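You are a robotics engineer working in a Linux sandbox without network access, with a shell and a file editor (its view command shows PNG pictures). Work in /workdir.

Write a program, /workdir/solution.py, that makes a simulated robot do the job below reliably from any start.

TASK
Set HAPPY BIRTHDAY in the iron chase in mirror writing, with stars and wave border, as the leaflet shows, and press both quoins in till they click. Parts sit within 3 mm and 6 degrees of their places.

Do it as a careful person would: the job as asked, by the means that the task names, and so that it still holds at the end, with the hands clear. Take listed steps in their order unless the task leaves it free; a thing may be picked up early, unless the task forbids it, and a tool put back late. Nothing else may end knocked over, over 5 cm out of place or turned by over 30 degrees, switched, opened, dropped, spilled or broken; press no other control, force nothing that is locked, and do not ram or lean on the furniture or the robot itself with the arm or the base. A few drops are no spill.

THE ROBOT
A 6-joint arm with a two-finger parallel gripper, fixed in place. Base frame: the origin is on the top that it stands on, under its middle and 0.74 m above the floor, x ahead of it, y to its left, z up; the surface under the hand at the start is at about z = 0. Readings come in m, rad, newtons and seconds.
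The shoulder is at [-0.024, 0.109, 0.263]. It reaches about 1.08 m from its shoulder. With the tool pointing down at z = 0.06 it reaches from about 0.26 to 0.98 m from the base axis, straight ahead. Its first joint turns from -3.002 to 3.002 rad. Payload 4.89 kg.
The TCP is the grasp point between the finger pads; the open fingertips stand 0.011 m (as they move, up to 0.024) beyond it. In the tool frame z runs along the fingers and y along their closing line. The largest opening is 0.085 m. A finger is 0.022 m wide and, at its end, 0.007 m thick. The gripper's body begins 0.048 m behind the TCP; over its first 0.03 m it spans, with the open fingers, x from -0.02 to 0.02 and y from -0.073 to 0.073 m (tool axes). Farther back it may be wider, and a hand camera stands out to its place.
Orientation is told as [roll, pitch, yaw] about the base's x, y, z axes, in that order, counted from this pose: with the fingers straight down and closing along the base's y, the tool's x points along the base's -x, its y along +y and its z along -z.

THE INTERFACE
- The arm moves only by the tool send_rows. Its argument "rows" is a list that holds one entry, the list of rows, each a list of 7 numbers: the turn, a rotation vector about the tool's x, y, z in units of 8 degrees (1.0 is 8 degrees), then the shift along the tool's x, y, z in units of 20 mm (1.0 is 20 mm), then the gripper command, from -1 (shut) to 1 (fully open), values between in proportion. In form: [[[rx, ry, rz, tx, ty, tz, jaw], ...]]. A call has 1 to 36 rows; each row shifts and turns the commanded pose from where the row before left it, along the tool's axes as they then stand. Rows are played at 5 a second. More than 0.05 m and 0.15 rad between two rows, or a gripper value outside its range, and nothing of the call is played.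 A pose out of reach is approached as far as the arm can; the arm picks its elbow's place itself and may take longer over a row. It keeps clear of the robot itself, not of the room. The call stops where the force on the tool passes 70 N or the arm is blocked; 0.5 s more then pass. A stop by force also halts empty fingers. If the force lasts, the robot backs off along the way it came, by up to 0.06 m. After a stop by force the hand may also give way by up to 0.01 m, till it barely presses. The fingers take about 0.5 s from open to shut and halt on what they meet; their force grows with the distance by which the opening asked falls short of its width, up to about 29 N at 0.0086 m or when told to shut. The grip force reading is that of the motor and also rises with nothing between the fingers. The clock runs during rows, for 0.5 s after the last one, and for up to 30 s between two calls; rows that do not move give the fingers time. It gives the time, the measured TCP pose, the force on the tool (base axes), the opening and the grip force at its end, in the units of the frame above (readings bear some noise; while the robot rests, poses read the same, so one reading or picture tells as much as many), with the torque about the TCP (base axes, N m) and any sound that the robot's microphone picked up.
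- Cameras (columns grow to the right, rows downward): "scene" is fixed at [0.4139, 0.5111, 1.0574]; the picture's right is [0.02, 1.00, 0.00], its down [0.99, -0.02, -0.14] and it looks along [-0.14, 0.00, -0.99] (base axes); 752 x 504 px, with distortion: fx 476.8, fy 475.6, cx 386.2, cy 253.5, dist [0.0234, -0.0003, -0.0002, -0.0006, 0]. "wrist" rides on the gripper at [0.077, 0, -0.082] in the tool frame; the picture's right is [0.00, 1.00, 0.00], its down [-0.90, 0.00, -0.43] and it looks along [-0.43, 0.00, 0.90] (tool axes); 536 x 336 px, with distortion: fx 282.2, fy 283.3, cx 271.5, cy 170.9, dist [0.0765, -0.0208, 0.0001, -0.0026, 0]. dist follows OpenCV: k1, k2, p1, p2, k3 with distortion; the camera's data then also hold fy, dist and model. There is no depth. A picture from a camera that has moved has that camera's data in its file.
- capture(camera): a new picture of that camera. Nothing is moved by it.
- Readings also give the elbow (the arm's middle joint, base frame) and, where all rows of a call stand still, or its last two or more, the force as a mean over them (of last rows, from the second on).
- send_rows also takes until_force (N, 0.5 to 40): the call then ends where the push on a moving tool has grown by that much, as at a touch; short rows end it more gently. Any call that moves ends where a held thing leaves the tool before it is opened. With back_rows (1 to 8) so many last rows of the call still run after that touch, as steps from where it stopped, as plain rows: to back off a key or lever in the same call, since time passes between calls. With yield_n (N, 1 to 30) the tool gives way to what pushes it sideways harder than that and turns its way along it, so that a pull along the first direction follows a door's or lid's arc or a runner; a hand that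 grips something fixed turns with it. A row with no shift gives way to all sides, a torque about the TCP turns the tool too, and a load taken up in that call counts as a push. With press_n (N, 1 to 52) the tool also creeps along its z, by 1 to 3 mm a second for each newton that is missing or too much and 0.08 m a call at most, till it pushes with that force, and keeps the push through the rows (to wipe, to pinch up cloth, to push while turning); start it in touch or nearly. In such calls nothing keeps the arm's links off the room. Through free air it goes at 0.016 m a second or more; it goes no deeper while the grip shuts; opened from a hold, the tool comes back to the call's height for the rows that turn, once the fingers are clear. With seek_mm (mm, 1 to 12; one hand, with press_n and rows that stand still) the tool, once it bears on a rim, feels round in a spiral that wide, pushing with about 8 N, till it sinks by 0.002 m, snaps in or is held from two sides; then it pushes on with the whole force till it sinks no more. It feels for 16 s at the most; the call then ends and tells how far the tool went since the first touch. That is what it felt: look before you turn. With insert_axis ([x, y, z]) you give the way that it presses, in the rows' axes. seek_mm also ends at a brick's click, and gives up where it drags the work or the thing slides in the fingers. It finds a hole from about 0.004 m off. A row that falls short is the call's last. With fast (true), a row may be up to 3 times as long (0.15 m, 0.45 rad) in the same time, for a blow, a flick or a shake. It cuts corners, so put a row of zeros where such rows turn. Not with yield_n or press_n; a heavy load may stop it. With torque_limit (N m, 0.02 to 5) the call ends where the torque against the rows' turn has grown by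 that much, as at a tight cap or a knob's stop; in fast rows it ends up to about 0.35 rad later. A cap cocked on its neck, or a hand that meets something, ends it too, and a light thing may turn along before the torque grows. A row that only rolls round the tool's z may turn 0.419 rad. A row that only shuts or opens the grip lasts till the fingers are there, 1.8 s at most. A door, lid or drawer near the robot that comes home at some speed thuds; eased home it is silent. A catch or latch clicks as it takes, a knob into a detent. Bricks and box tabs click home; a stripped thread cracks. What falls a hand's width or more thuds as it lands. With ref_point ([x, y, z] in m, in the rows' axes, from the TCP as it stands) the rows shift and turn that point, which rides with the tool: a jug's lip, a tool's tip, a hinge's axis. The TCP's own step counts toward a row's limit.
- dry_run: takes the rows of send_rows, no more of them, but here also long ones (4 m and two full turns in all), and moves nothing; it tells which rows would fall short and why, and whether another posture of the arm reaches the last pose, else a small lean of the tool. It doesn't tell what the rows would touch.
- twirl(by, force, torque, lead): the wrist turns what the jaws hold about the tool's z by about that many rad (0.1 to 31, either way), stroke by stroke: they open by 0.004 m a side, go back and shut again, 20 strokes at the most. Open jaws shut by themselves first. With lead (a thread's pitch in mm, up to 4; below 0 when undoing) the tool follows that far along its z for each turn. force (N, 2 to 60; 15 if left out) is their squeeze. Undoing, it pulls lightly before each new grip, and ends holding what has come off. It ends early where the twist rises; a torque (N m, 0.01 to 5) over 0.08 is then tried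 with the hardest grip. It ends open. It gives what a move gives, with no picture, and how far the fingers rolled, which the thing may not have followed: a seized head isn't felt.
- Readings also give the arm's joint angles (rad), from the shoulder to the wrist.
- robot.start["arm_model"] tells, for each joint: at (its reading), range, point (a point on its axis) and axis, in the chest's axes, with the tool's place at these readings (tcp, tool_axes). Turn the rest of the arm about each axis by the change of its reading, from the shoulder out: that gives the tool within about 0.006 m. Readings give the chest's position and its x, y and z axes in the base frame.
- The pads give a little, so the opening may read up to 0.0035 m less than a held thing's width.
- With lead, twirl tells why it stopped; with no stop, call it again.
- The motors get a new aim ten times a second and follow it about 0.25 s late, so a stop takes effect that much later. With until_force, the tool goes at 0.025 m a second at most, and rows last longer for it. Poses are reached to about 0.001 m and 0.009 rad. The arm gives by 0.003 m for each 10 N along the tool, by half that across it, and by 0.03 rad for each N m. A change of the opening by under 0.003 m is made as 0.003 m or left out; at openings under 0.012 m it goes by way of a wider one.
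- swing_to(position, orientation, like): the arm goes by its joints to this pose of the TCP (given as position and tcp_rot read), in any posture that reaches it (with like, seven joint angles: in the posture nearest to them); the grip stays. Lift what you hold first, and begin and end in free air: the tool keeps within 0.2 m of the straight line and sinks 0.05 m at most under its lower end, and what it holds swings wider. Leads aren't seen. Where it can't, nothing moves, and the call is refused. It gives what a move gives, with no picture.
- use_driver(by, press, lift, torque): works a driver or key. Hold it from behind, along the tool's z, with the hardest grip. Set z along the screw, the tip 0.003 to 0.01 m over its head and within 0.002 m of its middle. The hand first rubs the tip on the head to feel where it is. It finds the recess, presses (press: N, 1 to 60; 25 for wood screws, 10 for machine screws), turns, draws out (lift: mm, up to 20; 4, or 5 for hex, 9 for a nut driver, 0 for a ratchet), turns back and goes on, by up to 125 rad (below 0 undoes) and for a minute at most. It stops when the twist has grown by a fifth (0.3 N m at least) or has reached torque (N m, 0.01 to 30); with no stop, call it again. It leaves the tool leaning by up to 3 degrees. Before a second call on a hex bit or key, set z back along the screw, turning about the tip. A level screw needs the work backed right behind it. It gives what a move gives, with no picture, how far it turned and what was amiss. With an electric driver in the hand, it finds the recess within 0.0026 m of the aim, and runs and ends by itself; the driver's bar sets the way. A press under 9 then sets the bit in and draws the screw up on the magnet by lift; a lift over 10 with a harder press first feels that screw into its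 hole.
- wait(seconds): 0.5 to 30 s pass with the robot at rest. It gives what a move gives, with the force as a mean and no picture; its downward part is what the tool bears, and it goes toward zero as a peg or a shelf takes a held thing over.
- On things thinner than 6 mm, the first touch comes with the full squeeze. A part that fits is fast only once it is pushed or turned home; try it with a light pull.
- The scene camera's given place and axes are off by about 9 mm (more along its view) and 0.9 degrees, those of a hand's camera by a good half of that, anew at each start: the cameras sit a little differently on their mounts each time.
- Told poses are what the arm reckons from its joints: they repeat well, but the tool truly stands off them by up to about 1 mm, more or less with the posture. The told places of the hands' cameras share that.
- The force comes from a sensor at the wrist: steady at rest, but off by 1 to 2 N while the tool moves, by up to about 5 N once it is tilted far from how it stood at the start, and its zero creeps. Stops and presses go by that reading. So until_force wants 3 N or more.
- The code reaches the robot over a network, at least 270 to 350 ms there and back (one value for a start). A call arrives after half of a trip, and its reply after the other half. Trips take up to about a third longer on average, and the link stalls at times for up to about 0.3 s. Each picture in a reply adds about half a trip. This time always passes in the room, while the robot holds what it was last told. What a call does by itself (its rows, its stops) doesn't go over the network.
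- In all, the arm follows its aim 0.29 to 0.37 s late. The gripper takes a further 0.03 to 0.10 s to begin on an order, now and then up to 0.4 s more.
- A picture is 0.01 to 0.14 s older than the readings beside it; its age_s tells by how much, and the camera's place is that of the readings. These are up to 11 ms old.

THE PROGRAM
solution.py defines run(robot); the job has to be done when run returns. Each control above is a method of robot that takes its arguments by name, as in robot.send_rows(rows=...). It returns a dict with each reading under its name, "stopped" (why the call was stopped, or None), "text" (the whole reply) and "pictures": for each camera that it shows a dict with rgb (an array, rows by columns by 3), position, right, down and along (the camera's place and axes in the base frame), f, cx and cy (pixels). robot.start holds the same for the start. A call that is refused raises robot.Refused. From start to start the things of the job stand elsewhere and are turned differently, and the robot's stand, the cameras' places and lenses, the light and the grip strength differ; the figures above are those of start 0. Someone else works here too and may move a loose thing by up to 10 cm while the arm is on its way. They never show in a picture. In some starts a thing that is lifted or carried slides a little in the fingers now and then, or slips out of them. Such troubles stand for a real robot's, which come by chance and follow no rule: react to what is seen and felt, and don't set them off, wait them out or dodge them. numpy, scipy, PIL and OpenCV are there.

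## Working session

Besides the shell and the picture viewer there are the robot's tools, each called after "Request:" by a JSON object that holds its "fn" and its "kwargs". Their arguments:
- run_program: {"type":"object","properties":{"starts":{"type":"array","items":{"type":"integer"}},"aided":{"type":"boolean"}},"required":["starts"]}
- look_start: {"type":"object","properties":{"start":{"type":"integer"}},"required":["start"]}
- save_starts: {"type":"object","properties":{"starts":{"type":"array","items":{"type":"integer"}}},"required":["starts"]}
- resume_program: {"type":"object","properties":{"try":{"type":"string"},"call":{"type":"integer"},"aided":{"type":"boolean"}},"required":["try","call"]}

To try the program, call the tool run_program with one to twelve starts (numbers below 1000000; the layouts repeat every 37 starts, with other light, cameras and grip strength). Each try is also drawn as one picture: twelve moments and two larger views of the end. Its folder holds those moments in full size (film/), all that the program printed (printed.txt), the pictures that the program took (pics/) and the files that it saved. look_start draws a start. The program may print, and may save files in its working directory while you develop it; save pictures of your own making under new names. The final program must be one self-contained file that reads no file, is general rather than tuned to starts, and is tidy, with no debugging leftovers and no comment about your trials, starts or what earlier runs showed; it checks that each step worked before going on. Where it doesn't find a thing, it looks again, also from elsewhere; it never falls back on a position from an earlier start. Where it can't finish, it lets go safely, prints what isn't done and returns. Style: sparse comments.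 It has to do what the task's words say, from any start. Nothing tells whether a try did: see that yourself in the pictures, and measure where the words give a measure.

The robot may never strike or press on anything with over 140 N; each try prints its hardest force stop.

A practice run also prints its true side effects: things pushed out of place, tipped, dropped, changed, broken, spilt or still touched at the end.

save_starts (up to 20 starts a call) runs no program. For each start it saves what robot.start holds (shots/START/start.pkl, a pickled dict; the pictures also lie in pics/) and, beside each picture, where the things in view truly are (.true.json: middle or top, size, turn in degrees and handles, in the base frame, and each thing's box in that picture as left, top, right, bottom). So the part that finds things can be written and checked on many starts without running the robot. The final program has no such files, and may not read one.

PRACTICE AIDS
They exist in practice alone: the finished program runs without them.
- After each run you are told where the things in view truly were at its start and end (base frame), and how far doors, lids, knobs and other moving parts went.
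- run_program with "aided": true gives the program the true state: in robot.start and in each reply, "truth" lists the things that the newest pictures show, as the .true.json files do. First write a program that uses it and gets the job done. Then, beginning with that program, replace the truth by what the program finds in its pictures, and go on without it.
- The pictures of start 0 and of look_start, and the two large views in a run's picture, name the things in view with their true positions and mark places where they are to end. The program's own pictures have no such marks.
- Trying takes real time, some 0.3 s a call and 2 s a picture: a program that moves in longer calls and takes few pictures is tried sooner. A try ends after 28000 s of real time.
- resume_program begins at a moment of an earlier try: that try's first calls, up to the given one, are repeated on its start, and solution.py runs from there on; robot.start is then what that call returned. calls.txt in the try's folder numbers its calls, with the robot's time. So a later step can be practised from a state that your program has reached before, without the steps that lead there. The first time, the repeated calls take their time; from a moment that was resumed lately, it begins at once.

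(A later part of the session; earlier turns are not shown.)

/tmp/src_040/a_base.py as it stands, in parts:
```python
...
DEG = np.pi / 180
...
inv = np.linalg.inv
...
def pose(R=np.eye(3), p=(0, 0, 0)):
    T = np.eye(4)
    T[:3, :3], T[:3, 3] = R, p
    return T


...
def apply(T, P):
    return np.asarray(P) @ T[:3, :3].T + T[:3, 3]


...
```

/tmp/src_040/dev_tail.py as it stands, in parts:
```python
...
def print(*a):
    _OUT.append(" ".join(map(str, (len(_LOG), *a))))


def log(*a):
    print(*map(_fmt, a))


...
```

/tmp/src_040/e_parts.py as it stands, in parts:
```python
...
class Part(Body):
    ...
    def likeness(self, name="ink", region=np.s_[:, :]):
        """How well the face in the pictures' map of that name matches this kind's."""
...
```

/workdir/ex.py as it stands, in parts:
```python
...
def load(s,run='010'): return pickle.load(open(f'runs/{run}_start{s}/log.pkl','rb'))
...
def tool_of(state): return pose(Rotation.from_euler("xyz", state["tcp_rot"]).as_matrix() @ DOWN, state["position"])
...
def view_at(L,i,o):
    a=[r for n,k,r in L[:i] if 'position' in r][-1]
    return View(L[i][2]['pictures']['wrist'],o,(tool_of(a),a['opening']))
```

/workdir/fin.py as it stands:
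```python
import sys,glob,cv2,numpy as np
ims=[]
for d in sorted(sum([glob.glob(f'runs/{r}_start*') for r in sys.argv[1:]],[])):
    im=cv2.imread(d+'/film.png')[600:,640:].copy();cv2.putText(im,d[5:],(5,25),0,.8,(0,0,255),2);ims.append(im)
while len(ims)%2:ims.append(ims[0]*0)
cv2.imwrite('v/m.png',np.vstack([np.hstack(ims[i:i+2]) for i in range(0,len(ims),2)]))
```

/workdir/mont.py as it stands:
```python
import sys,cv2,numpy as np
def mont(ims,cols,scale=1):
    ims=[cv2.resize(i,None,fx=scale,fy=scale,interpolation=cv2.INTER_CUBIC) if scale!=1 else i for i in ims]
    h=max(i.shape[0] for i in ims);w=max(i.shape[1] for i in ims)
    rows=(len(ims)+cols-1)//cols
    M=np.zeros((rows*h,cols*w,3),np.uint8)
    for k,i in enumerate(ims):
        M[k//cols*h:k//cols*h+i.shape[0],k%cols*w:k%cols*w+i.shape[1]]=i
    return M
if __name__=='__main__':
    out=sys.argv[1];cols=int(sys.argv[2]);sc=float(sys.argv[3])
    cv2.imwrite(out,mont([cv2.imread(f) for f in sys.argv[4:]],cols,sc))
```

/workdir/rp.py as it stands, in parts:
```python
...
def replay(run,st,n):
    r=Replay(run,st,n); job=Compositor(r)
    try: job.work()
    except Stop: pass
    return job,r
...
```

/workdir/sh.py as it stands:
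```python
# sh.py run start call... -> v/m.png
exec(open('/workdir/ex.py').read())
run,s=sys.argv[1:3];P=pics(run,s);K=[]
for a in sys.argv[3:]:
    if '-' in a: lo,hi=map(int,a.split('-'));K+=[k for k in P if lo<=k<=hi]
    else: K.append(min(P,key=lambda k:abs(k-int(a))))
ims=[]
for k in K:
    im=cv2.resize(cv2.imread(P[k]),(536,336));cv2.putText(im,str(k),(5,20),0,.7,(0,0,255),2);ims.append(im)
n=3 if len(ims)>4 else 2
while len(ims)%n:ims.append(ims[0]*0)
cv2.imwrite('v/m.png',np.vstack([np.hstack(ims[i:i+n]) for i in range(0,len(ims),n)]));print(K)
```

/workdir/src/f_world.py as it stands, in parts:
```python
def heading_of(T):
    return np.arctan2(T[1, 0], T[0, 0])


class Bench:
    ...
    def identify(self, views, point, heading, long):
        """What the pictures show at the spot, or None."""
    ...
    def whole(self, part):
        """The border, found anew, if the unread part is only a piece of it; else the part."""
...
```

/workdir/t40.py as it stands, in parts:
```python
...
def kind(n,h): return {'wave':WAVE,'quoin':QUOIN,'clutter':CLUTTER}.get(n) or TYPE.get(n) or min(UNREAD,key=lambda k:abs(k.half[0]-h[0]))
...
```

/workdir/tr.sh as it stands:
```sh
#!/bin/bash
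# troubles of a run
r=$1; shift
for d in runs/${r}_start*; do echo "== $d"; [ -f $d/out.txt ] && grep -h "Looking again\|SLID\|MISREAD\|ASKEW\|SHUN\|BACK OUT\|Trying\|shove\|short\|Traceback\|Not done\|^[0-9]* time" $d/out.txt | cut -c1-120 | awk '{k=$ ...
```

```bash
cd /workdir && export OMP_NUM_THREADS=1 && cat > t84.py <<'E'
exec(open('rp.py').read())
job,r=replay('039',1040,72);b=job.bench
print([ (p.kind.name) for p in b.loose])
L=r.L
V=[view_at(L,i,b.optics) for i in (67,69,71)]
extra=iter([view_at(L,i,b.optics) for i in (73,75,77)])
b.look=lambda *a,**k:[next(extra)]
p=b.identify(V,apply(b.board.pose,np.array([.1208,.0815,.0155])),heading_of(b.board.pose)+9*DEG,False)
print(p.kind.name,p.sure)
w=b.whole(p);print(w.kind.name,w.certain,w.likeness(),apply(inv(b.board.pose),w.place),[q.kind.name for q in b.loose])
E
time python3 t84.py
```

```text
['wave', 'S', 'quoin', 'P', 'H', 'D', '*', 'quoin', 'Y', '?', '*', 'R', 'N', 'E', 'H', 'Y', 'A', '?', 'P', 'T', 'I']
? True
wave True 0.9757206426038257 [0.1   0.07  0.016] ['S', 'quoin', 'P', 'H', 'D', '*', 'quoin', 'Y', '?', '*', 'R', 'N', 'E', 'H', 'Y', 'A', '?', 'P', 'T', 'I']
real	1m17.363s
user	1m15.322s
sys	0m1.838s
```

Request:
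{"fn": "run_program", "kwargs": {"starts": [1040,1076,1043,1009,1084,1089,1016], "aided": true}}

```text
start 1040: the program ran to its end; ended at 1277 s after 499 calls; force stops 0; side effects: none; picture: runs/040_start1040/film.png
truly, at the start (base frame, m): iron chase middle [0.237, 0.562, 0.019], turned -132.0 degrees; star block middle [-0.085, 0.533, 0.021], turned 57.0 degrees; letter h block middle [-0.041, 0.554, 0.021], turned 57.0 degrees; letter a block middle [0.401, 0.599, 0.009], turned 98.0 degrees; letter p block middle [0.285, 0.363, 0.012], turned -137.0 degrees; letter p block middle [0.063, 0.575, 0.021], turned -142.0 degrees; letter y block middle [0.435, 0.853, 0.021], turned 57.0 degrees; star block middle [0.27, 0.866, 0.021], turned 83.0 degrees; letter b block middle [0.182, 0.844, 0.008], turned 165.0 degrees; letter i block middle [-0.028, 0.366, 0.021], turned -127.0 degrees; letter r block middle [0.287, 0.924, 0.021], turned -154.0 degrees; letter t block middle [0.244, 0.339, 0.012], turned 174.0 degrees; letter h block middle [0.353, 0.672, 0.021], turned 45.0 degrees; letter d block middle [0.11, 0.382, 0.021], turned 124.0 degrees; letter a block middle [0.456, 0.798, 0.021], turned 66.0 degrees; letter y block middle [-0.134, 0.444, 0.021], turned 17.0 degrees
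truly, at the end (base frame, m): iron chase middle [0.237, 0.562, 0.019], turned -132.0 degrees; star block middle [0.303, 0.568, 0.029], turned -132.0 degrees; letter h block middle [0.228, 0.563, 0.029], turned -132.0 degrees; letter a block middle [0.251, 0.589, 0.029], turned -132.0 degrees; letter p block middle [0.275, 0.538, 0.029], turned -132.0 degrees; letter p block middle [0.263, 0.523, 0.029], turned -132.0 degrees; letter y block middle [0.264, 0.603, 0.029], turned -132.0 degrees; star block middle [0.225, 0.481, 0.029], turned -132.0 degrees; letter b block middle [0.185, 0.514, 0.029], turned -132.0 degrees; letter i block middle [0.195, 0.525, 0.029], turned -132.0 degrees; letter r block middle [0.205, 0.537, 0.029], turned -132.0 degrees; letter t block middle [0.217, 0.55, 0.029], turned -132.0 degrees; letter h block middle [0.238, 0.496, 0.029], turned -132.0 degrees; letter d block middle [0.24, 0.576, 0.029], turned -132.0 degrees; letter a block middle [0.251, 0.509, 0.029], turned -132.0 degrees; letter y block middle [0.289, 0.552, 0.029], turned -131.0 degrees
1 troubles; 499 The forme is set, and both quoins have clicked. 499 time 1275.9 cpu 246 calls 499 pictures 130

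start 1076: the program ran to its end; ended at 1146 s after 470 calls; force stops 0; side effects: none; picture: runs/040_start1076/film.png
truly, at the start (base frame, m): iron chase middle [0.244, -0.591, 0.019], turned -4.0 degrees; star block middle [0.45, -0.271, 0.021], turned -101.0 degrees; letter h block middle [0.416, -0.434, 0.021], turned 113.0 degrees; letter a block middle [0.203, -0.785, 0.021], turned 44.0 degrees; letter p block middle [0.193, -0.278, 0.021], turned 29.0 degrees; letter p block middle [0.293, -0.431, 0.021], turned -93.0 degrees; letter y block middle [0.361, -0.798, 0.021], turned 37.0 degrees; star block middle [0.406, -0.865, 0.021], turned 102.0 degrees; letter b block middle [0.355, -0.725, 0.021], turned -96.0 degrees; letter i block middle [0.321, -0.234, 0.021], turned 106.0 degrees; letter r block middle [0.298, -0.877, 0.021], turned -70.0 degrees; letter t block middle [0.234, -0.194, 0.021], turned -121.0 degrees; letter h block middle [0.214, -0.908, 0.021], turned 5.0 degrees; letter d block middle [0.131, -0.471, 0.012], turned -92.0 degrees; letter a block middle [0.218, -0.716, 0.021], turned 140.0 degrees; letter y block middle [0.328, -0.179, 0.018], turned -164.0 degrees
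truly, at the end (base frame, m): iron chase middle [0.244, -0.591, 0.019], turned -4.0 degrees; star block middle [0.315, -0.551, 0.029], turned -5.0 degrees; letter h block middle [0.296, -0.55, 0.029], turned -5.0 degrees; letter a block middle [0.214, -0.595, 0.029], turned -5.0 degrees; letter p block middle [0.24, -0.545, 0.029], turned -5.0 degrees; letter p block middle [0.259, -0.547, 0.029], turned -5.0 degrees; letter y block middle [0.221, -0.544, 0.029], turned -5.0 degrees; star block middle [0.2, -0.542, 0.029], turned -5.0 degrees; letter b block middle [0.314, -0.603, 0.029], turned -5.0 degrees; letter i block middle [0.299, -0.602, 0.029], turned 175.0 degrees; letter r block middle [0.283, -0.6, 0.029], turned -5.0 degrees; letter t block middle [0.266, -0.599, 0.029], turned -5.0 degrees; letter h block middle [0.249, -0.598, 0.029], turned -5.0 degrees; letter d block middle [0.232, -0.596, 0.029], turned -4.0 degrees; letter a block middle [0.278, -0.548, 0.029], turned -5.0 degrees; letter y block middle [0.195, -0.594, 0.029], turned -4.0 degrees
0 troubles; 470 The forme is set, and both quoins have clicked. 470 time 1145.3 cpu 186 calls 470 pictures 116

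start 1043: the program ran to its end; ended at 1339 s after 489 calls; force stops 0; side effects: none; picture: runs/040_start1043/film.png
truly, at the start (base frame, m): iron chase middle [0.59, -0.202, 0.019], turned -45.0 degrees; star block middle [0.468, 0.093, 0.021], turned -105.0 degrees; letter h block middle [0.519, -0.061, 0.021], turned 149.0 degrees; letter a block middle [0.6, -0.41, 0.012], turned 38.0 degrees; letter p block middle [0.349, 0.058, 0.021], turned 123.0 degrees; letter p block middle [0.613, 0.006, 0.021], turned 117.0 degrees; letter y block middle [0.881, -0.397, 0.021], turned 140.0 degrees; star block middle [0.832, -0.421, 0.021], turned 67.0 degrees; letter b block middle [0.761, -0.242, 0.021], turned -158.0 degrees; letter i block middle [0.375, 0.015, 0.021], turned 93.0 degrees; letter r block middle [0.883, -0.281, 0.021], turned 17.0 degrees; letter t block middle [0.443, -0.168, 0.021], turned 128.0 degrees; letter h block middle [0.672, -0.354, 0.021], turned -45.0 degrees; letter d block middle [0.303, -0.107, 0.009], turned 43.0 degrees; letter a block middle [0.71, -0.406, 0.021], turned 44.0 degrees; letter y block middle [0.488, 0.175, 0.017], turned 97.0 degrees
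truly, at the end (base frame, m): iron chase middle [0.591, -0.202, 0.019], turned -45.0 degrees; star block middle [0.671, -0.217, 0.029], turned -45.0 degrees; letter h block middle [0.657, -0.203, 0.029], turned -45.0 degrees; letter a block middle [0.644, -0.191, 0.029], turned -45.0 degrees; letter p block middle [0.618, -0.164, 0.029], turned -45.0 degrees; letter p block middle [0.631, -0.178, 0.029], turned -45.0 degrees; letter y block middle [0.604, -0.15, 0.029], turned -45.0 degrees; star block middle [0.589, -0.135, 0.029], turned -45.0 degrees; letter b block middle [0.636, -0.256, 0.029], turned -45.0 degrees; letter i block middle [0.626, -0.245, 0.029], turned 135.0 degrees; letter r block middle [0.614, -0.234, 0.029], turned -45.0 degrees; letter t block middle [0.602, -0.222, 0.029], turned -45.0 degrees; letter h block middle [0.59, -0.21, 0.029], turned -45.0 degrees; letter d block middle [0.578, -0.198, 0.029], turned -45.0 degrees; letter a block middle [0.566, -0.185, 0.029], turned -45.0 degrees; letter y block middle [0.552, -0.172, 0.029], turned -45.0 degrees
2 troubles; 489 The forme is set, and both quoins have clicked. 489 time 1338.2 cpu 276 calls 489 pictures 126

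start 1009: the program ran to its end; ended at 1148 s after 453 calls; force stops 0; side effects: none; picture: runs/040_start1009/film.png
truly, at the start (base frame, m): iron chase middle [0.202, 0.59, 0.019], turned 45.0 degrees; star block middle [-0.11, 0.427, 0.021], turned -56.0 degrees; letter h block middle [0.075, 0.709, 0.021], turned 5.0 degrees; letter a block middle [0.394, 0.712, 0.021], turned 39.0 degrees; letter p block middle [0.013, 0.392, 0.021], turned 115.0 degrees; letter p block middle [0.074, 0.5, 0.021], turned 60.0 degrees; letter y block middle [0.39, 0.89, 0.021], turned 112.0 degrees; star block middle [0.468, 0.857, 0.019], turned -20.0 degrees; letter b block middle [0.276, 0.749, 0.021], turned 115.0 degrees; letter i block middle [-0.078, 0.351, 0.021], turned 23.0 degrees; letter r block middle [0.341, 0.935, 0.021], turned 157.0 degrees; letter t block middle [0.337, 0.466, 0.012], turned -18.0 degrees; letter h block middle [0.354, 0.672, 0.021], turned 45.0 degrees; letter d block middle [0.186, 0.401, 0.017], turned 92.0 degrees; letter a block middle [0.434, 0.752, 0.021], turned 48.0 degrees; letter y block middle [-0.086, 0.499, 0.021], turned -3.0 degrees
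truly, at the end (base frame, m): iron chase middle [0.202, 0.591, 0.019], turned 45.0 degrees; star block middle [0.217, 0.671, 0.029], turned 45.0 degrees; letter h block middle [0.21, 0.59, 0.029], turned 45.0 degrees; letter a block middle [0.191, 0.644, 0.029], turned 45.0 degrees; letter p block middle [0.165, 0.618, 0.029], turned 45.0 degrees; letter p block middle [0.178, 0.631, 0.029], turned 45.0 degrees; letter y block middle [0.172, 0.552, 0.029], turned 45.0 degrees; star block middle [0.136, 0.589, 0.029], turned 45.0 degrees; letter b block middle [0.256, 0.636, 0.029], turned 45.0 degrees; letter i block middle [0.245, 0.626, 0.029], turned 45.0 degrees; letter r block middle [0.234, 0.614, 0.029], turned 45.0 degrees; letter t block middle [0.222, 0.602, 0.029], turned 45.0 degrees; letter h block middle [0.204, 0.657, 0.029], turned 45.0 degrees; letter d block middle [0.198, 0.578, 0.029], turned 45.0 degrees; letter a block middle [0.186, 0.565, 0.029], turned 45.0 degrees; letter y block middle [0.15, 0.604, 0.029], turned 45.0 degrees
1 troubles; 453 The forme is set, and both quoins have clicked. 453 time 1147.7 cpu 209 calls 453 pictures 116

start 1084: the program ran to its end; ended at 1112 s after 436 calls; force stops 0; side effects: none; picture: runs/040_start1084/film.png
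truly, at the start (base frame, m): iron chase middle [0.573, -0.262, 0.019], turned 127.0 degrees; star block middle [0.419, 0.134, 0.021], turned -154.0 degrees; letter h block middle [0.572, 0.05, 0.021], turned 108.0 degrees; letter a block middle [0.706, -0.421, 0.021], turned 107.0 degrees; letter p block middle [0.341, 0.055, 0.021], turned -64.0 degrees; letter p block middle [0.605, -0.107, 0.021], turned -43.0 degrees; letter y block middle [0.889, -0.25, 0.021], turned -98.0 degrees; star block middle [0.873, -0.37, 0.021], turned -34.0 degrees; letter b block middle [0.715, -0.087, 0.021], turned 36.0 degrees; letter i block middle [0.392, 0.083, 0.021], turned -178.0 degrees; letter r block middle [0.933, -0.305, 0.021], turned -51.0 degrees; letter t block middle [0.465, -0.079, 0.021], turned -122.0 degrees; letter h block middle [0.672, -0.354, 0.021], turned -45.0 degrees; letter d block middle [0.414, -0.017, 0.021], turned 56.0 degrees; letter a block middle [0.812, -0.477, 0.021], turned -119.0 degrees; letter y block middle [0.505, 0.117, 0.021], turned 142.0 degrees
truly, at the end (base frame, m): iron chase middle [0.573, -0.261, 0.019], turned 127.0 degrees; star block middle [0.566, -0.328, 0.029], turned 127.0 degrees; letter h block middle [0.508, -0.251, 0.029], turned 127.0 degrees; letter a block middle [0.518, -0.265, 0.029], turned 127.0 degrees; letter p block middle [0.541, -0.295, 0.029], turned 127.0 degrees; letter p block middle [0.53, -0.28, 0.029], turned 127.0 degrees; letter y block middle [0.553, -0.311, 0.029], turned 127.0 degrees; star block middle [0.496, -0.235, 0.029], turned 127.0 degrees; letter b block middle [0.536, -0.202, 0.029], turned 127.0 degrees; letter i block middle [0.544, -0.213, 0.029], turned 127.0 degrees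; letter r block middle [0.554, -0.226, 0.029], turned 127.0 degrees; letter t block middle [0.565, -0.24, 0.029], turned 127.0 degrees; letter h block middle [0.575, -0.253, 0.029], turned 127.0 degrees; letter d block middle [0.585, -0.267, 0.029], turned 127.0 degrees; letter a block middle [0.596, -0.281, 0.029], turned 127.0 degrees; letter y block middle [0.607, -0.296, 0.029], turned 127.0 degrees
0 troubles; 436 The forme is set, and both quoins have clicked. 436 time 1111.3 cpu 176 calls 436 pictures 103

start 1089: the program ran to its end; ended at 1078 s after 442 calls; force stops 0; side effects: none; picture: runs/040_start1089/film.png
truly, at the start (base frame, m): iron chase middle [0.202, 0.59, 0.019], turned 45.0 degrees; star block middle [-0.054, 0.501, 0.021], turned -163.0 degrees; letter h block middle [0.049, 0.684, 0.021], turned 26.0 degrees; letter a block middle [0.394, 0.712, 0.021], turned 39.0 degrees; letter p block middle [0.0, 0.419, 0.021], turned 61.0 degrees; letter p block middle [0.028, 0.55, 0.021], turned -175.0 degrees; letter y block middle [0.412, 0.799, 0.021], turned -151.0 degrees; star block middle [0.442, 0.838, 0.021], turned -34.0 degrees; letter b block middle [0.187, 0.793, 0.021], turned 31.0 degrees; letter i block middle [0.327, 0.474, 0.012], turned 26.0 degrees; letter r block middle [0.29, 0.928, 0.021], turned -105.0 degrees; letter t block middle [-0.03, 0.332, 0.021], turned 118.0 degrees; letter h block middle [0.474, 0.774, 0.021], turned 13.0 degrees; letter d block middle [0.199, 0.417, 0.017], turned 16.0 degrees; letter a block middle [0.367, 0.644, 0.021], turned -158.0 degrees; letter y block middle [-0.108, 0.452, 0.021], turned 39.0 degrees
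truly, at the end (base frame, m): iron chase middle [0.202, 0.59, 0.019], turned 45.0 degrees; star block middle [0.217, 0.671, 0.029], turned 45.0 degrees; letter h block middle [0.203, 0.657, 0.029], turned 45.0 degrees; letter a block middle [0.186, 0.565, 0.029], turned 45.0 degrees; letter p block middle [0.164, 0.617, 0.029], turned 45.0 degrees; letter p block middle [0.178, 0.631, 0.029], turned 45.0 degrees; letter y block middle [0.15, 0.603, 0.029], turned 45.0 degrees; star block middle [0.136, 0.588, 0.029], turned 45.0 degrees; letter b block middle [0.256, 0.636, 0.029], turned 45.0 degrees; letter i block middle [0.245, 0.625, 0.029], turned 45.0 degrees; letter r block middle [0.234, 0.614, 0.029], turned 45.0 degrees; letter t block middle [0.222, 0.602, 0.029], turned 45.0 degrees; letter h block middle [0.21, 0.59, 0.029], turned 45.0 degrees; letter d block middle [0.198, 0.577, 0.029], turned 45.0 degrees; letter a block middle [0.191, 0.644, 0.029], turned 45.0 degrees; letter y block middle [0.172, 0.552, 0.029], turned 45.0 degrees
0 troubles; 442 The forme is set, and both quoins have clicked. 442 time 1077.1 cpu 193 calls 442 pictures 110

start 1016: the program ran to its end; ended at 1165 s after 464 calls; force stops 0; side effects: none; picture: runs/040_start1016/film.png
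truly, at the start (base frame, m): iron chase middle [0.202, 0.59, 0.019], turned 45.0 degrees; star block middle [-0.048, 0.484, 0.021], turned 83.0 degrees; letter h block middle [0.01, 0.57, 0.021], turned -90.0 degrees; letter a block middle [0.394, 0.712, 0.021], turned 39.0 degrees; letter p block middle [0.268, 0.455, 0.01], turned 159.0 degrees; letter p block middle [-0.023, 0.53, 0.021], turned 29.0 degrees; letter y block middle [0.342, 0.909, 0.021], turned -132.0 degrees; star block middle [0.42, 0.789, 0.021], turned -107.0 degrees; letter b block middle [0.209, 0.768, 0.021], turned -171.0 degrees; letter i block middle [0.19, 0.396, 0.006], turned -34.0 degrees; letter r block middle [0.303, 0.816, 0.021], turned -162.0 degrees; letter t block middle [-0.025, 0.359, 0.021], turned -7.0 degrees; letter h block middle [0.354, 0.672, 0.021], turned 45.0 degrees; letter d block middle [0.083, 0.349, 0.021], turned -130.0 degrees; letter a block middle [0.479, 0.8, 0.021], turned -118.0 degrees; letter y block middle [-0.098, 0.404, 0.021], turned -174.0 degrees
truly, at the end (base frame, m): iron chase middle [0.202, 0.591, 0.019], turned 45.0 degrees; star block middle [0.218, 0.671, 0.029], turned 45.0 degrees; letter h block middle [0.21, 0.59, 0.029], turned 45.0 degrees; letter a block middle [0.191, 0.644, 0.029], turned 45.0 degrees; letter p block middle [0.164, 0.618, 0.029], turned 45.0 degrees; letter p block middle [0.178, 0.631, 0.029], turned 45.0 degrees; letter y block middle [0.172, 0.552, 0.029], turned 45.0 degrees; star block middle [0.136, 0.589, 0.029], turned 45.0 degrees; letter b block middle [0.256, 0.636, 0.029], turned 45.0 degrees; letter i block middle [0.246, 0.626, 0.029], turned 45.0 degrees; letter r block middle [0.234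, 0.614, 0.029], turned 45.0 degrees; letter t block middle [0.222, 0.602, 0.029], turned 45.0 degrees; letter h block middle [0.204, 0.657, 0.029], turned 45.0 degrees; letter d block middle [0.198, 0.578, 0.029], turned 45.0 degrees; letter a block middle [0.186, 0.565, 0.029], turned 45.0 degrees; letter y block middle [0.15, 0.604, 0.029], turned 45.0 degrees
1 troubles; 464 The forme is set, and both quoins have clicked. 464 time 1164.8 cpu 220 calls 464 pictures 117
```

```bash
cd /workdir && export OMP_NUM_THREADS=1 && ./tr.sh 040; grep -E "^[0-9]+ part" runs/040_start1040/out.txt | head -24 | cut -c1-120; python3 fin.py 040
```

```text
== runs/040_start1009
362 | Looking again: stopped in row 4: the held thing left the tool; the commanded pose is now the measured one
453 | time 1147.7 cpu 209 calls 453 pictures 116
== runs/040_start1016
224 | Looking again: the fingers met something
298 | SLID [-0.  22.2  0.  -2.6  0.   3.7]
464 | time 1164.8 cpu 220 calls 464 pictures 117
== runs/040_start1040
192 | Looking again: '?' is not where it was
220 | SLID [  -0.  -210.8    0.     4.1    0.     0.1]
499 | time 1275.9 cpu 246 calls 499 pictures 130
== runs/040_start1043
138 | Looking again: stopped in row 11: the held thing left the tool; the commanded pose is now the measured one
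286 | Looking again: stopped in row 10: the held thing left the tool; the commanded pose is now the measured one
489 | time 1338.2 cpu 276 calls 489 pictures 126
== runs/040_start1076
470 | time 1145.3 cpu 186 calls 470 pictures 116
== runs/040_start1084
370 | SLID [  0.  176.2  -0.   -0.1   0.    3.3]
436 | time 1111.3 cpu 176 calls 436 pictures 103
== runs/040_start1089
417 | SLID [ -0.  132.5   0.   -1.4   0.    2.1]
442 | time 1077.1 cpu 193 calls 442 pictures 110
68 part <wave e0.82 L0.96 v4 sure flat > [13.1 82.6 16. ] [  -0.    0. 1000.]
68 part <S e0.72 L0.96 v4 sure flat > [-164.9  -84.9   16. ] [  -0.   -0. 1000.]
68 part <P e0.71 L0.92 v3 sure flat > [-102.3 -254.5    7. ] [  -0.   -0. 1000.]
68 part <quoin e0.70 v3 sure flat > [-166.4   -7.1   13.5] [-1000.    -0.    -0.]
68 part <P e0.72 L0.96 v5 sure flat > [-108.7   51.8   16. ] [  -0.   -0. 1000.]
68 part <H e0.75 L0.95 v4 sure flat > [-196.6  110.8   16. ] [   0.    0. 1000.]
68 part <D e0.71 L0.88 v4 sure flat > [-211.8 -117.7   16. ] [   0.   -0. 1000.]
68 part <* e0.66 L0.95 v4 sure flat > [-242.4  126.7   16. ] [   0.   -0. 1000.]
68 part <?15 e0.28 v4 sure flat > [-85.2 121.5  12. ] [-1000.     0.     0.]
68 part <?15 e0.62 v3 sure > [166.8 157.2   5.7] [-499.8  -14.6 -866. ]
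68 part <* e0.56 L0.96 v5 sure flat > [243.2 110.9  16. ] [  -0.    0. 1000.]
68 part <R e0.69 L0.94 v5 sure flat > [296.2 139.8  16. ] [  -0.   -0. 1000.]
68 part <N e0.61 L0.96 v2 sure flat > [164.8 -20.   16. ] [  -0.    0. 1000.]
68 part <E e0.88 L0.96 v2 sure flat > [222.4 -20.1  16. ] [  -0.    0. 1000.]
68 part <H e0.75 L0.94 v3 sure flat > [164.8 -84.7  16. ] [  -0.    0. 1000.]
68 part <Y e0.81 L0.97 v3 sure flat > [351.1 -15.2  16. ] [  -0.    0. 1000.]
68 part <A e0.70 L0.96 v2 sure flat > [327.1 -68.1  16. ] [   0.    0. 1000.]
68 part <?15 e0.48 v3 sure > [ 147.9 -169.2    5.7] [945.5   6.8 325.7]
68 part <T e0.77 L0.94 v4 sure flat > [-147.8 -242.4    7. ] [   0.   -0. 1000.]
68 part <I e0.64 L0.95 v3 sure flat > [-320.5  -31.8   16. ] [   0.    0. 1000.]
68 part <Y e0.84 L0.98 v2 sure flat > [-340.7   98.9   16. ] [   0.    0. 1000.]
213 part <wave e0.82 L0.94 v4 sure flat > [13. 83. 16.] [  -0.    0. 1000.]
213 part <S e0.72 L0.96 v4 sure flat > [-164.7  -84.8   16. ] [  -0.   -0. 1000.]
213 part <quoin e0.70 v3 sure flat > [-166.5   -7.1   13.5] [-1000.    -0.    -0.]
```

View /workdir/v/m.png

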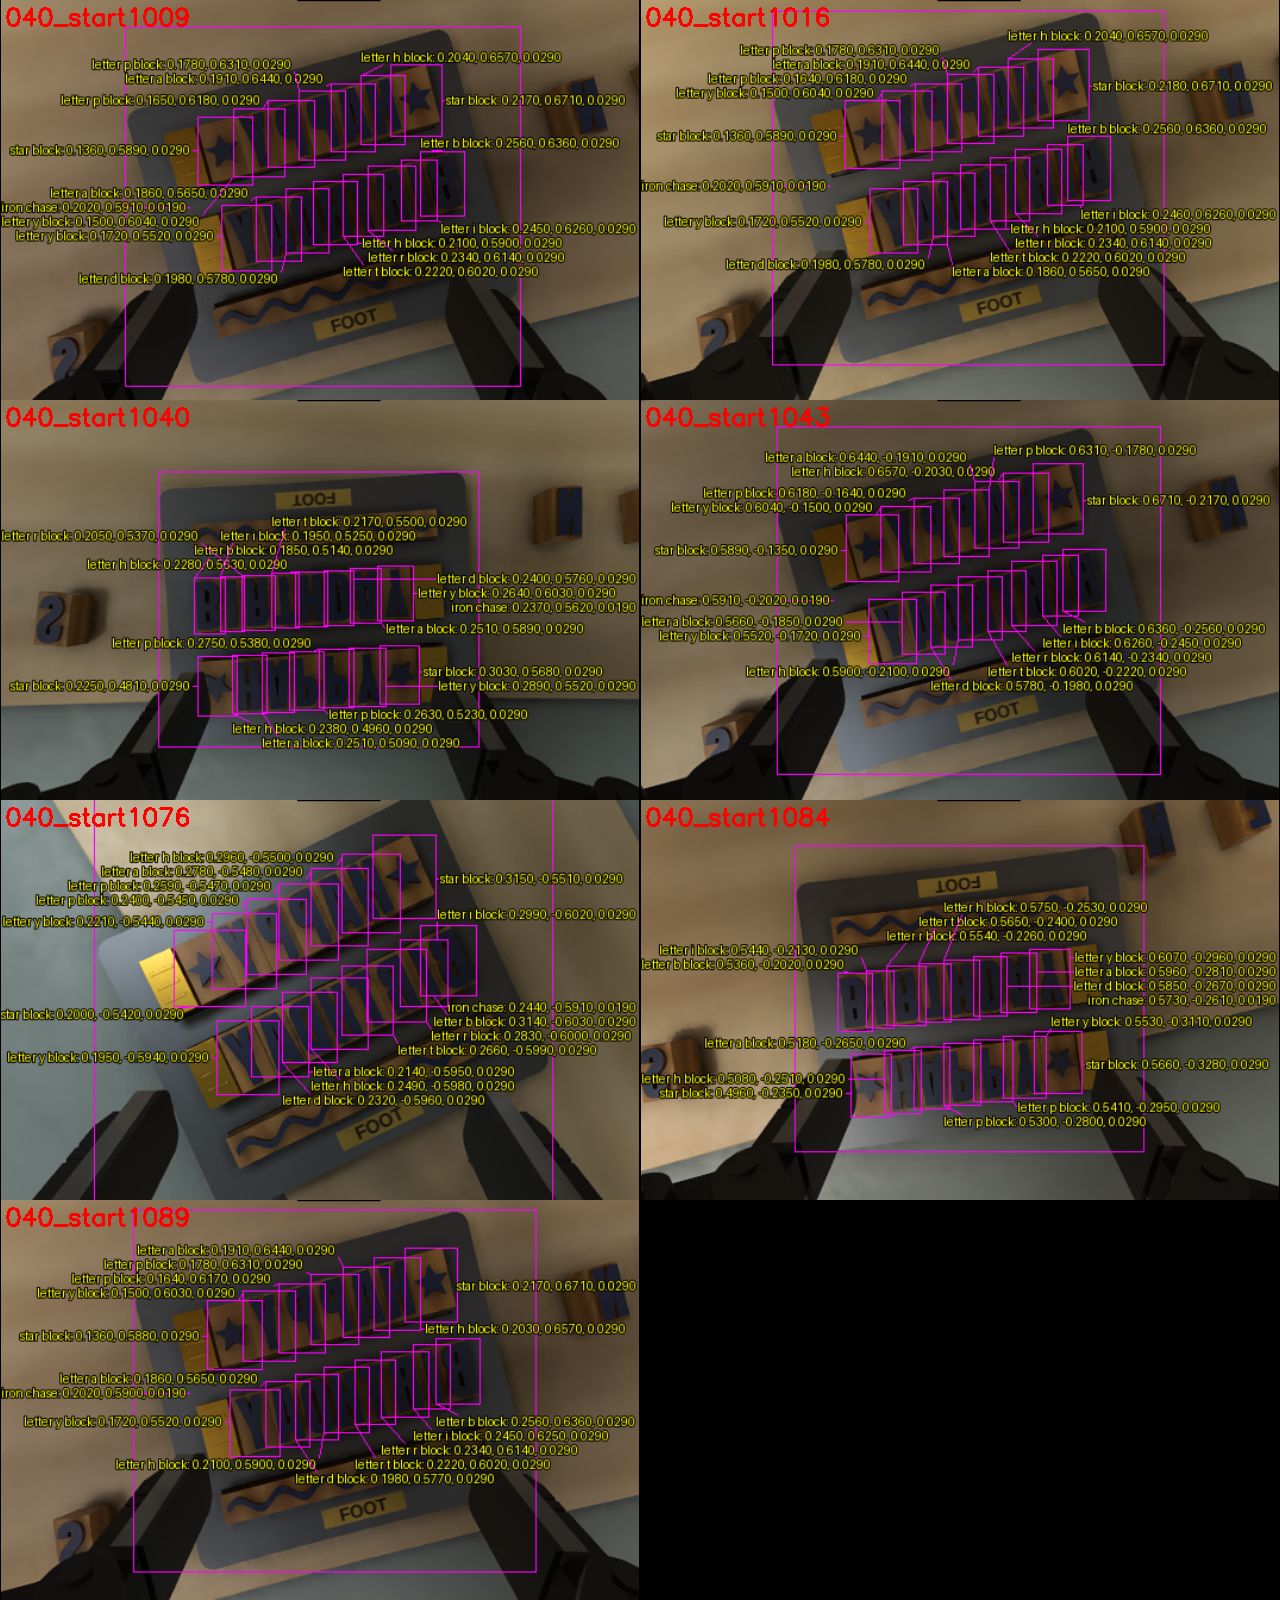

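```bash
cd /workdir && export OMP_NUM_THREADS=1 && cat > t85.py <<'E'
exec(open('ex.py').read())
st,L=pickle.load(open('runs/039_start1040/log.pkl','rb'))
prev=None
for i,(n,k,r) in enumerate(L[:60]):
    if n=='send_rows':
        if prev is not None and i>=48:
            T=tool_of(prev);low=[]
            for row in k['rows'][0]:
                T=T@pose(Rotation.from_rotvec(np.array(row[:3])*8*DEG).as_matrix(),np.array(row[3:6])*.02)
                tips=apply(T,np.array([[x,y,.011] for x in(-.011,.011) for y in(-.05,.05)]));low.append(tips[:,2].min())
            print(i+1,'lowest fingertip z',round(min(low),3),'force',r['force'],r['stopped'],r.get('heard'))
        prev=r
E
python3 t85.py; grep -n "TRAVEL_FLOOR" src/*.py | head -3; python3 sh.py 039 1040 50 52 54 56
```

```text
49 lowest fingertip z 0.068 force [0.2, -0.7, -1.0] None None
51 lowest fingertip z 0.061 force [-0.2, -0.5, -0.6] None None
53 lowest fingertip z 0.063 force [0.3, -0.1, 0.1] None None
55 lowest fingertip z 0.067 force [-0.4, -0.8, -0.9] None None
57 lowest fingertip z 0.074 force [0.6, -0.5, -0.5] None None
59 lowest fingertip z 0.062 force [-0.5, -0.7, -1.7] None None
src/a_base.py:21:TRAVEL_FLOOR = 0.05
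src/b_arm.py:255:        needed = min(0.008, self.clearance([goal], opening, boxes, TRAVEL_FLOOR, self.load)[0] - 0.001)
src/b_arm.py:259:            gap = self.clearance(path, opening, boxes, TRAVEL_FLOOR, self.load)
[50, 52, 54, 56]
```

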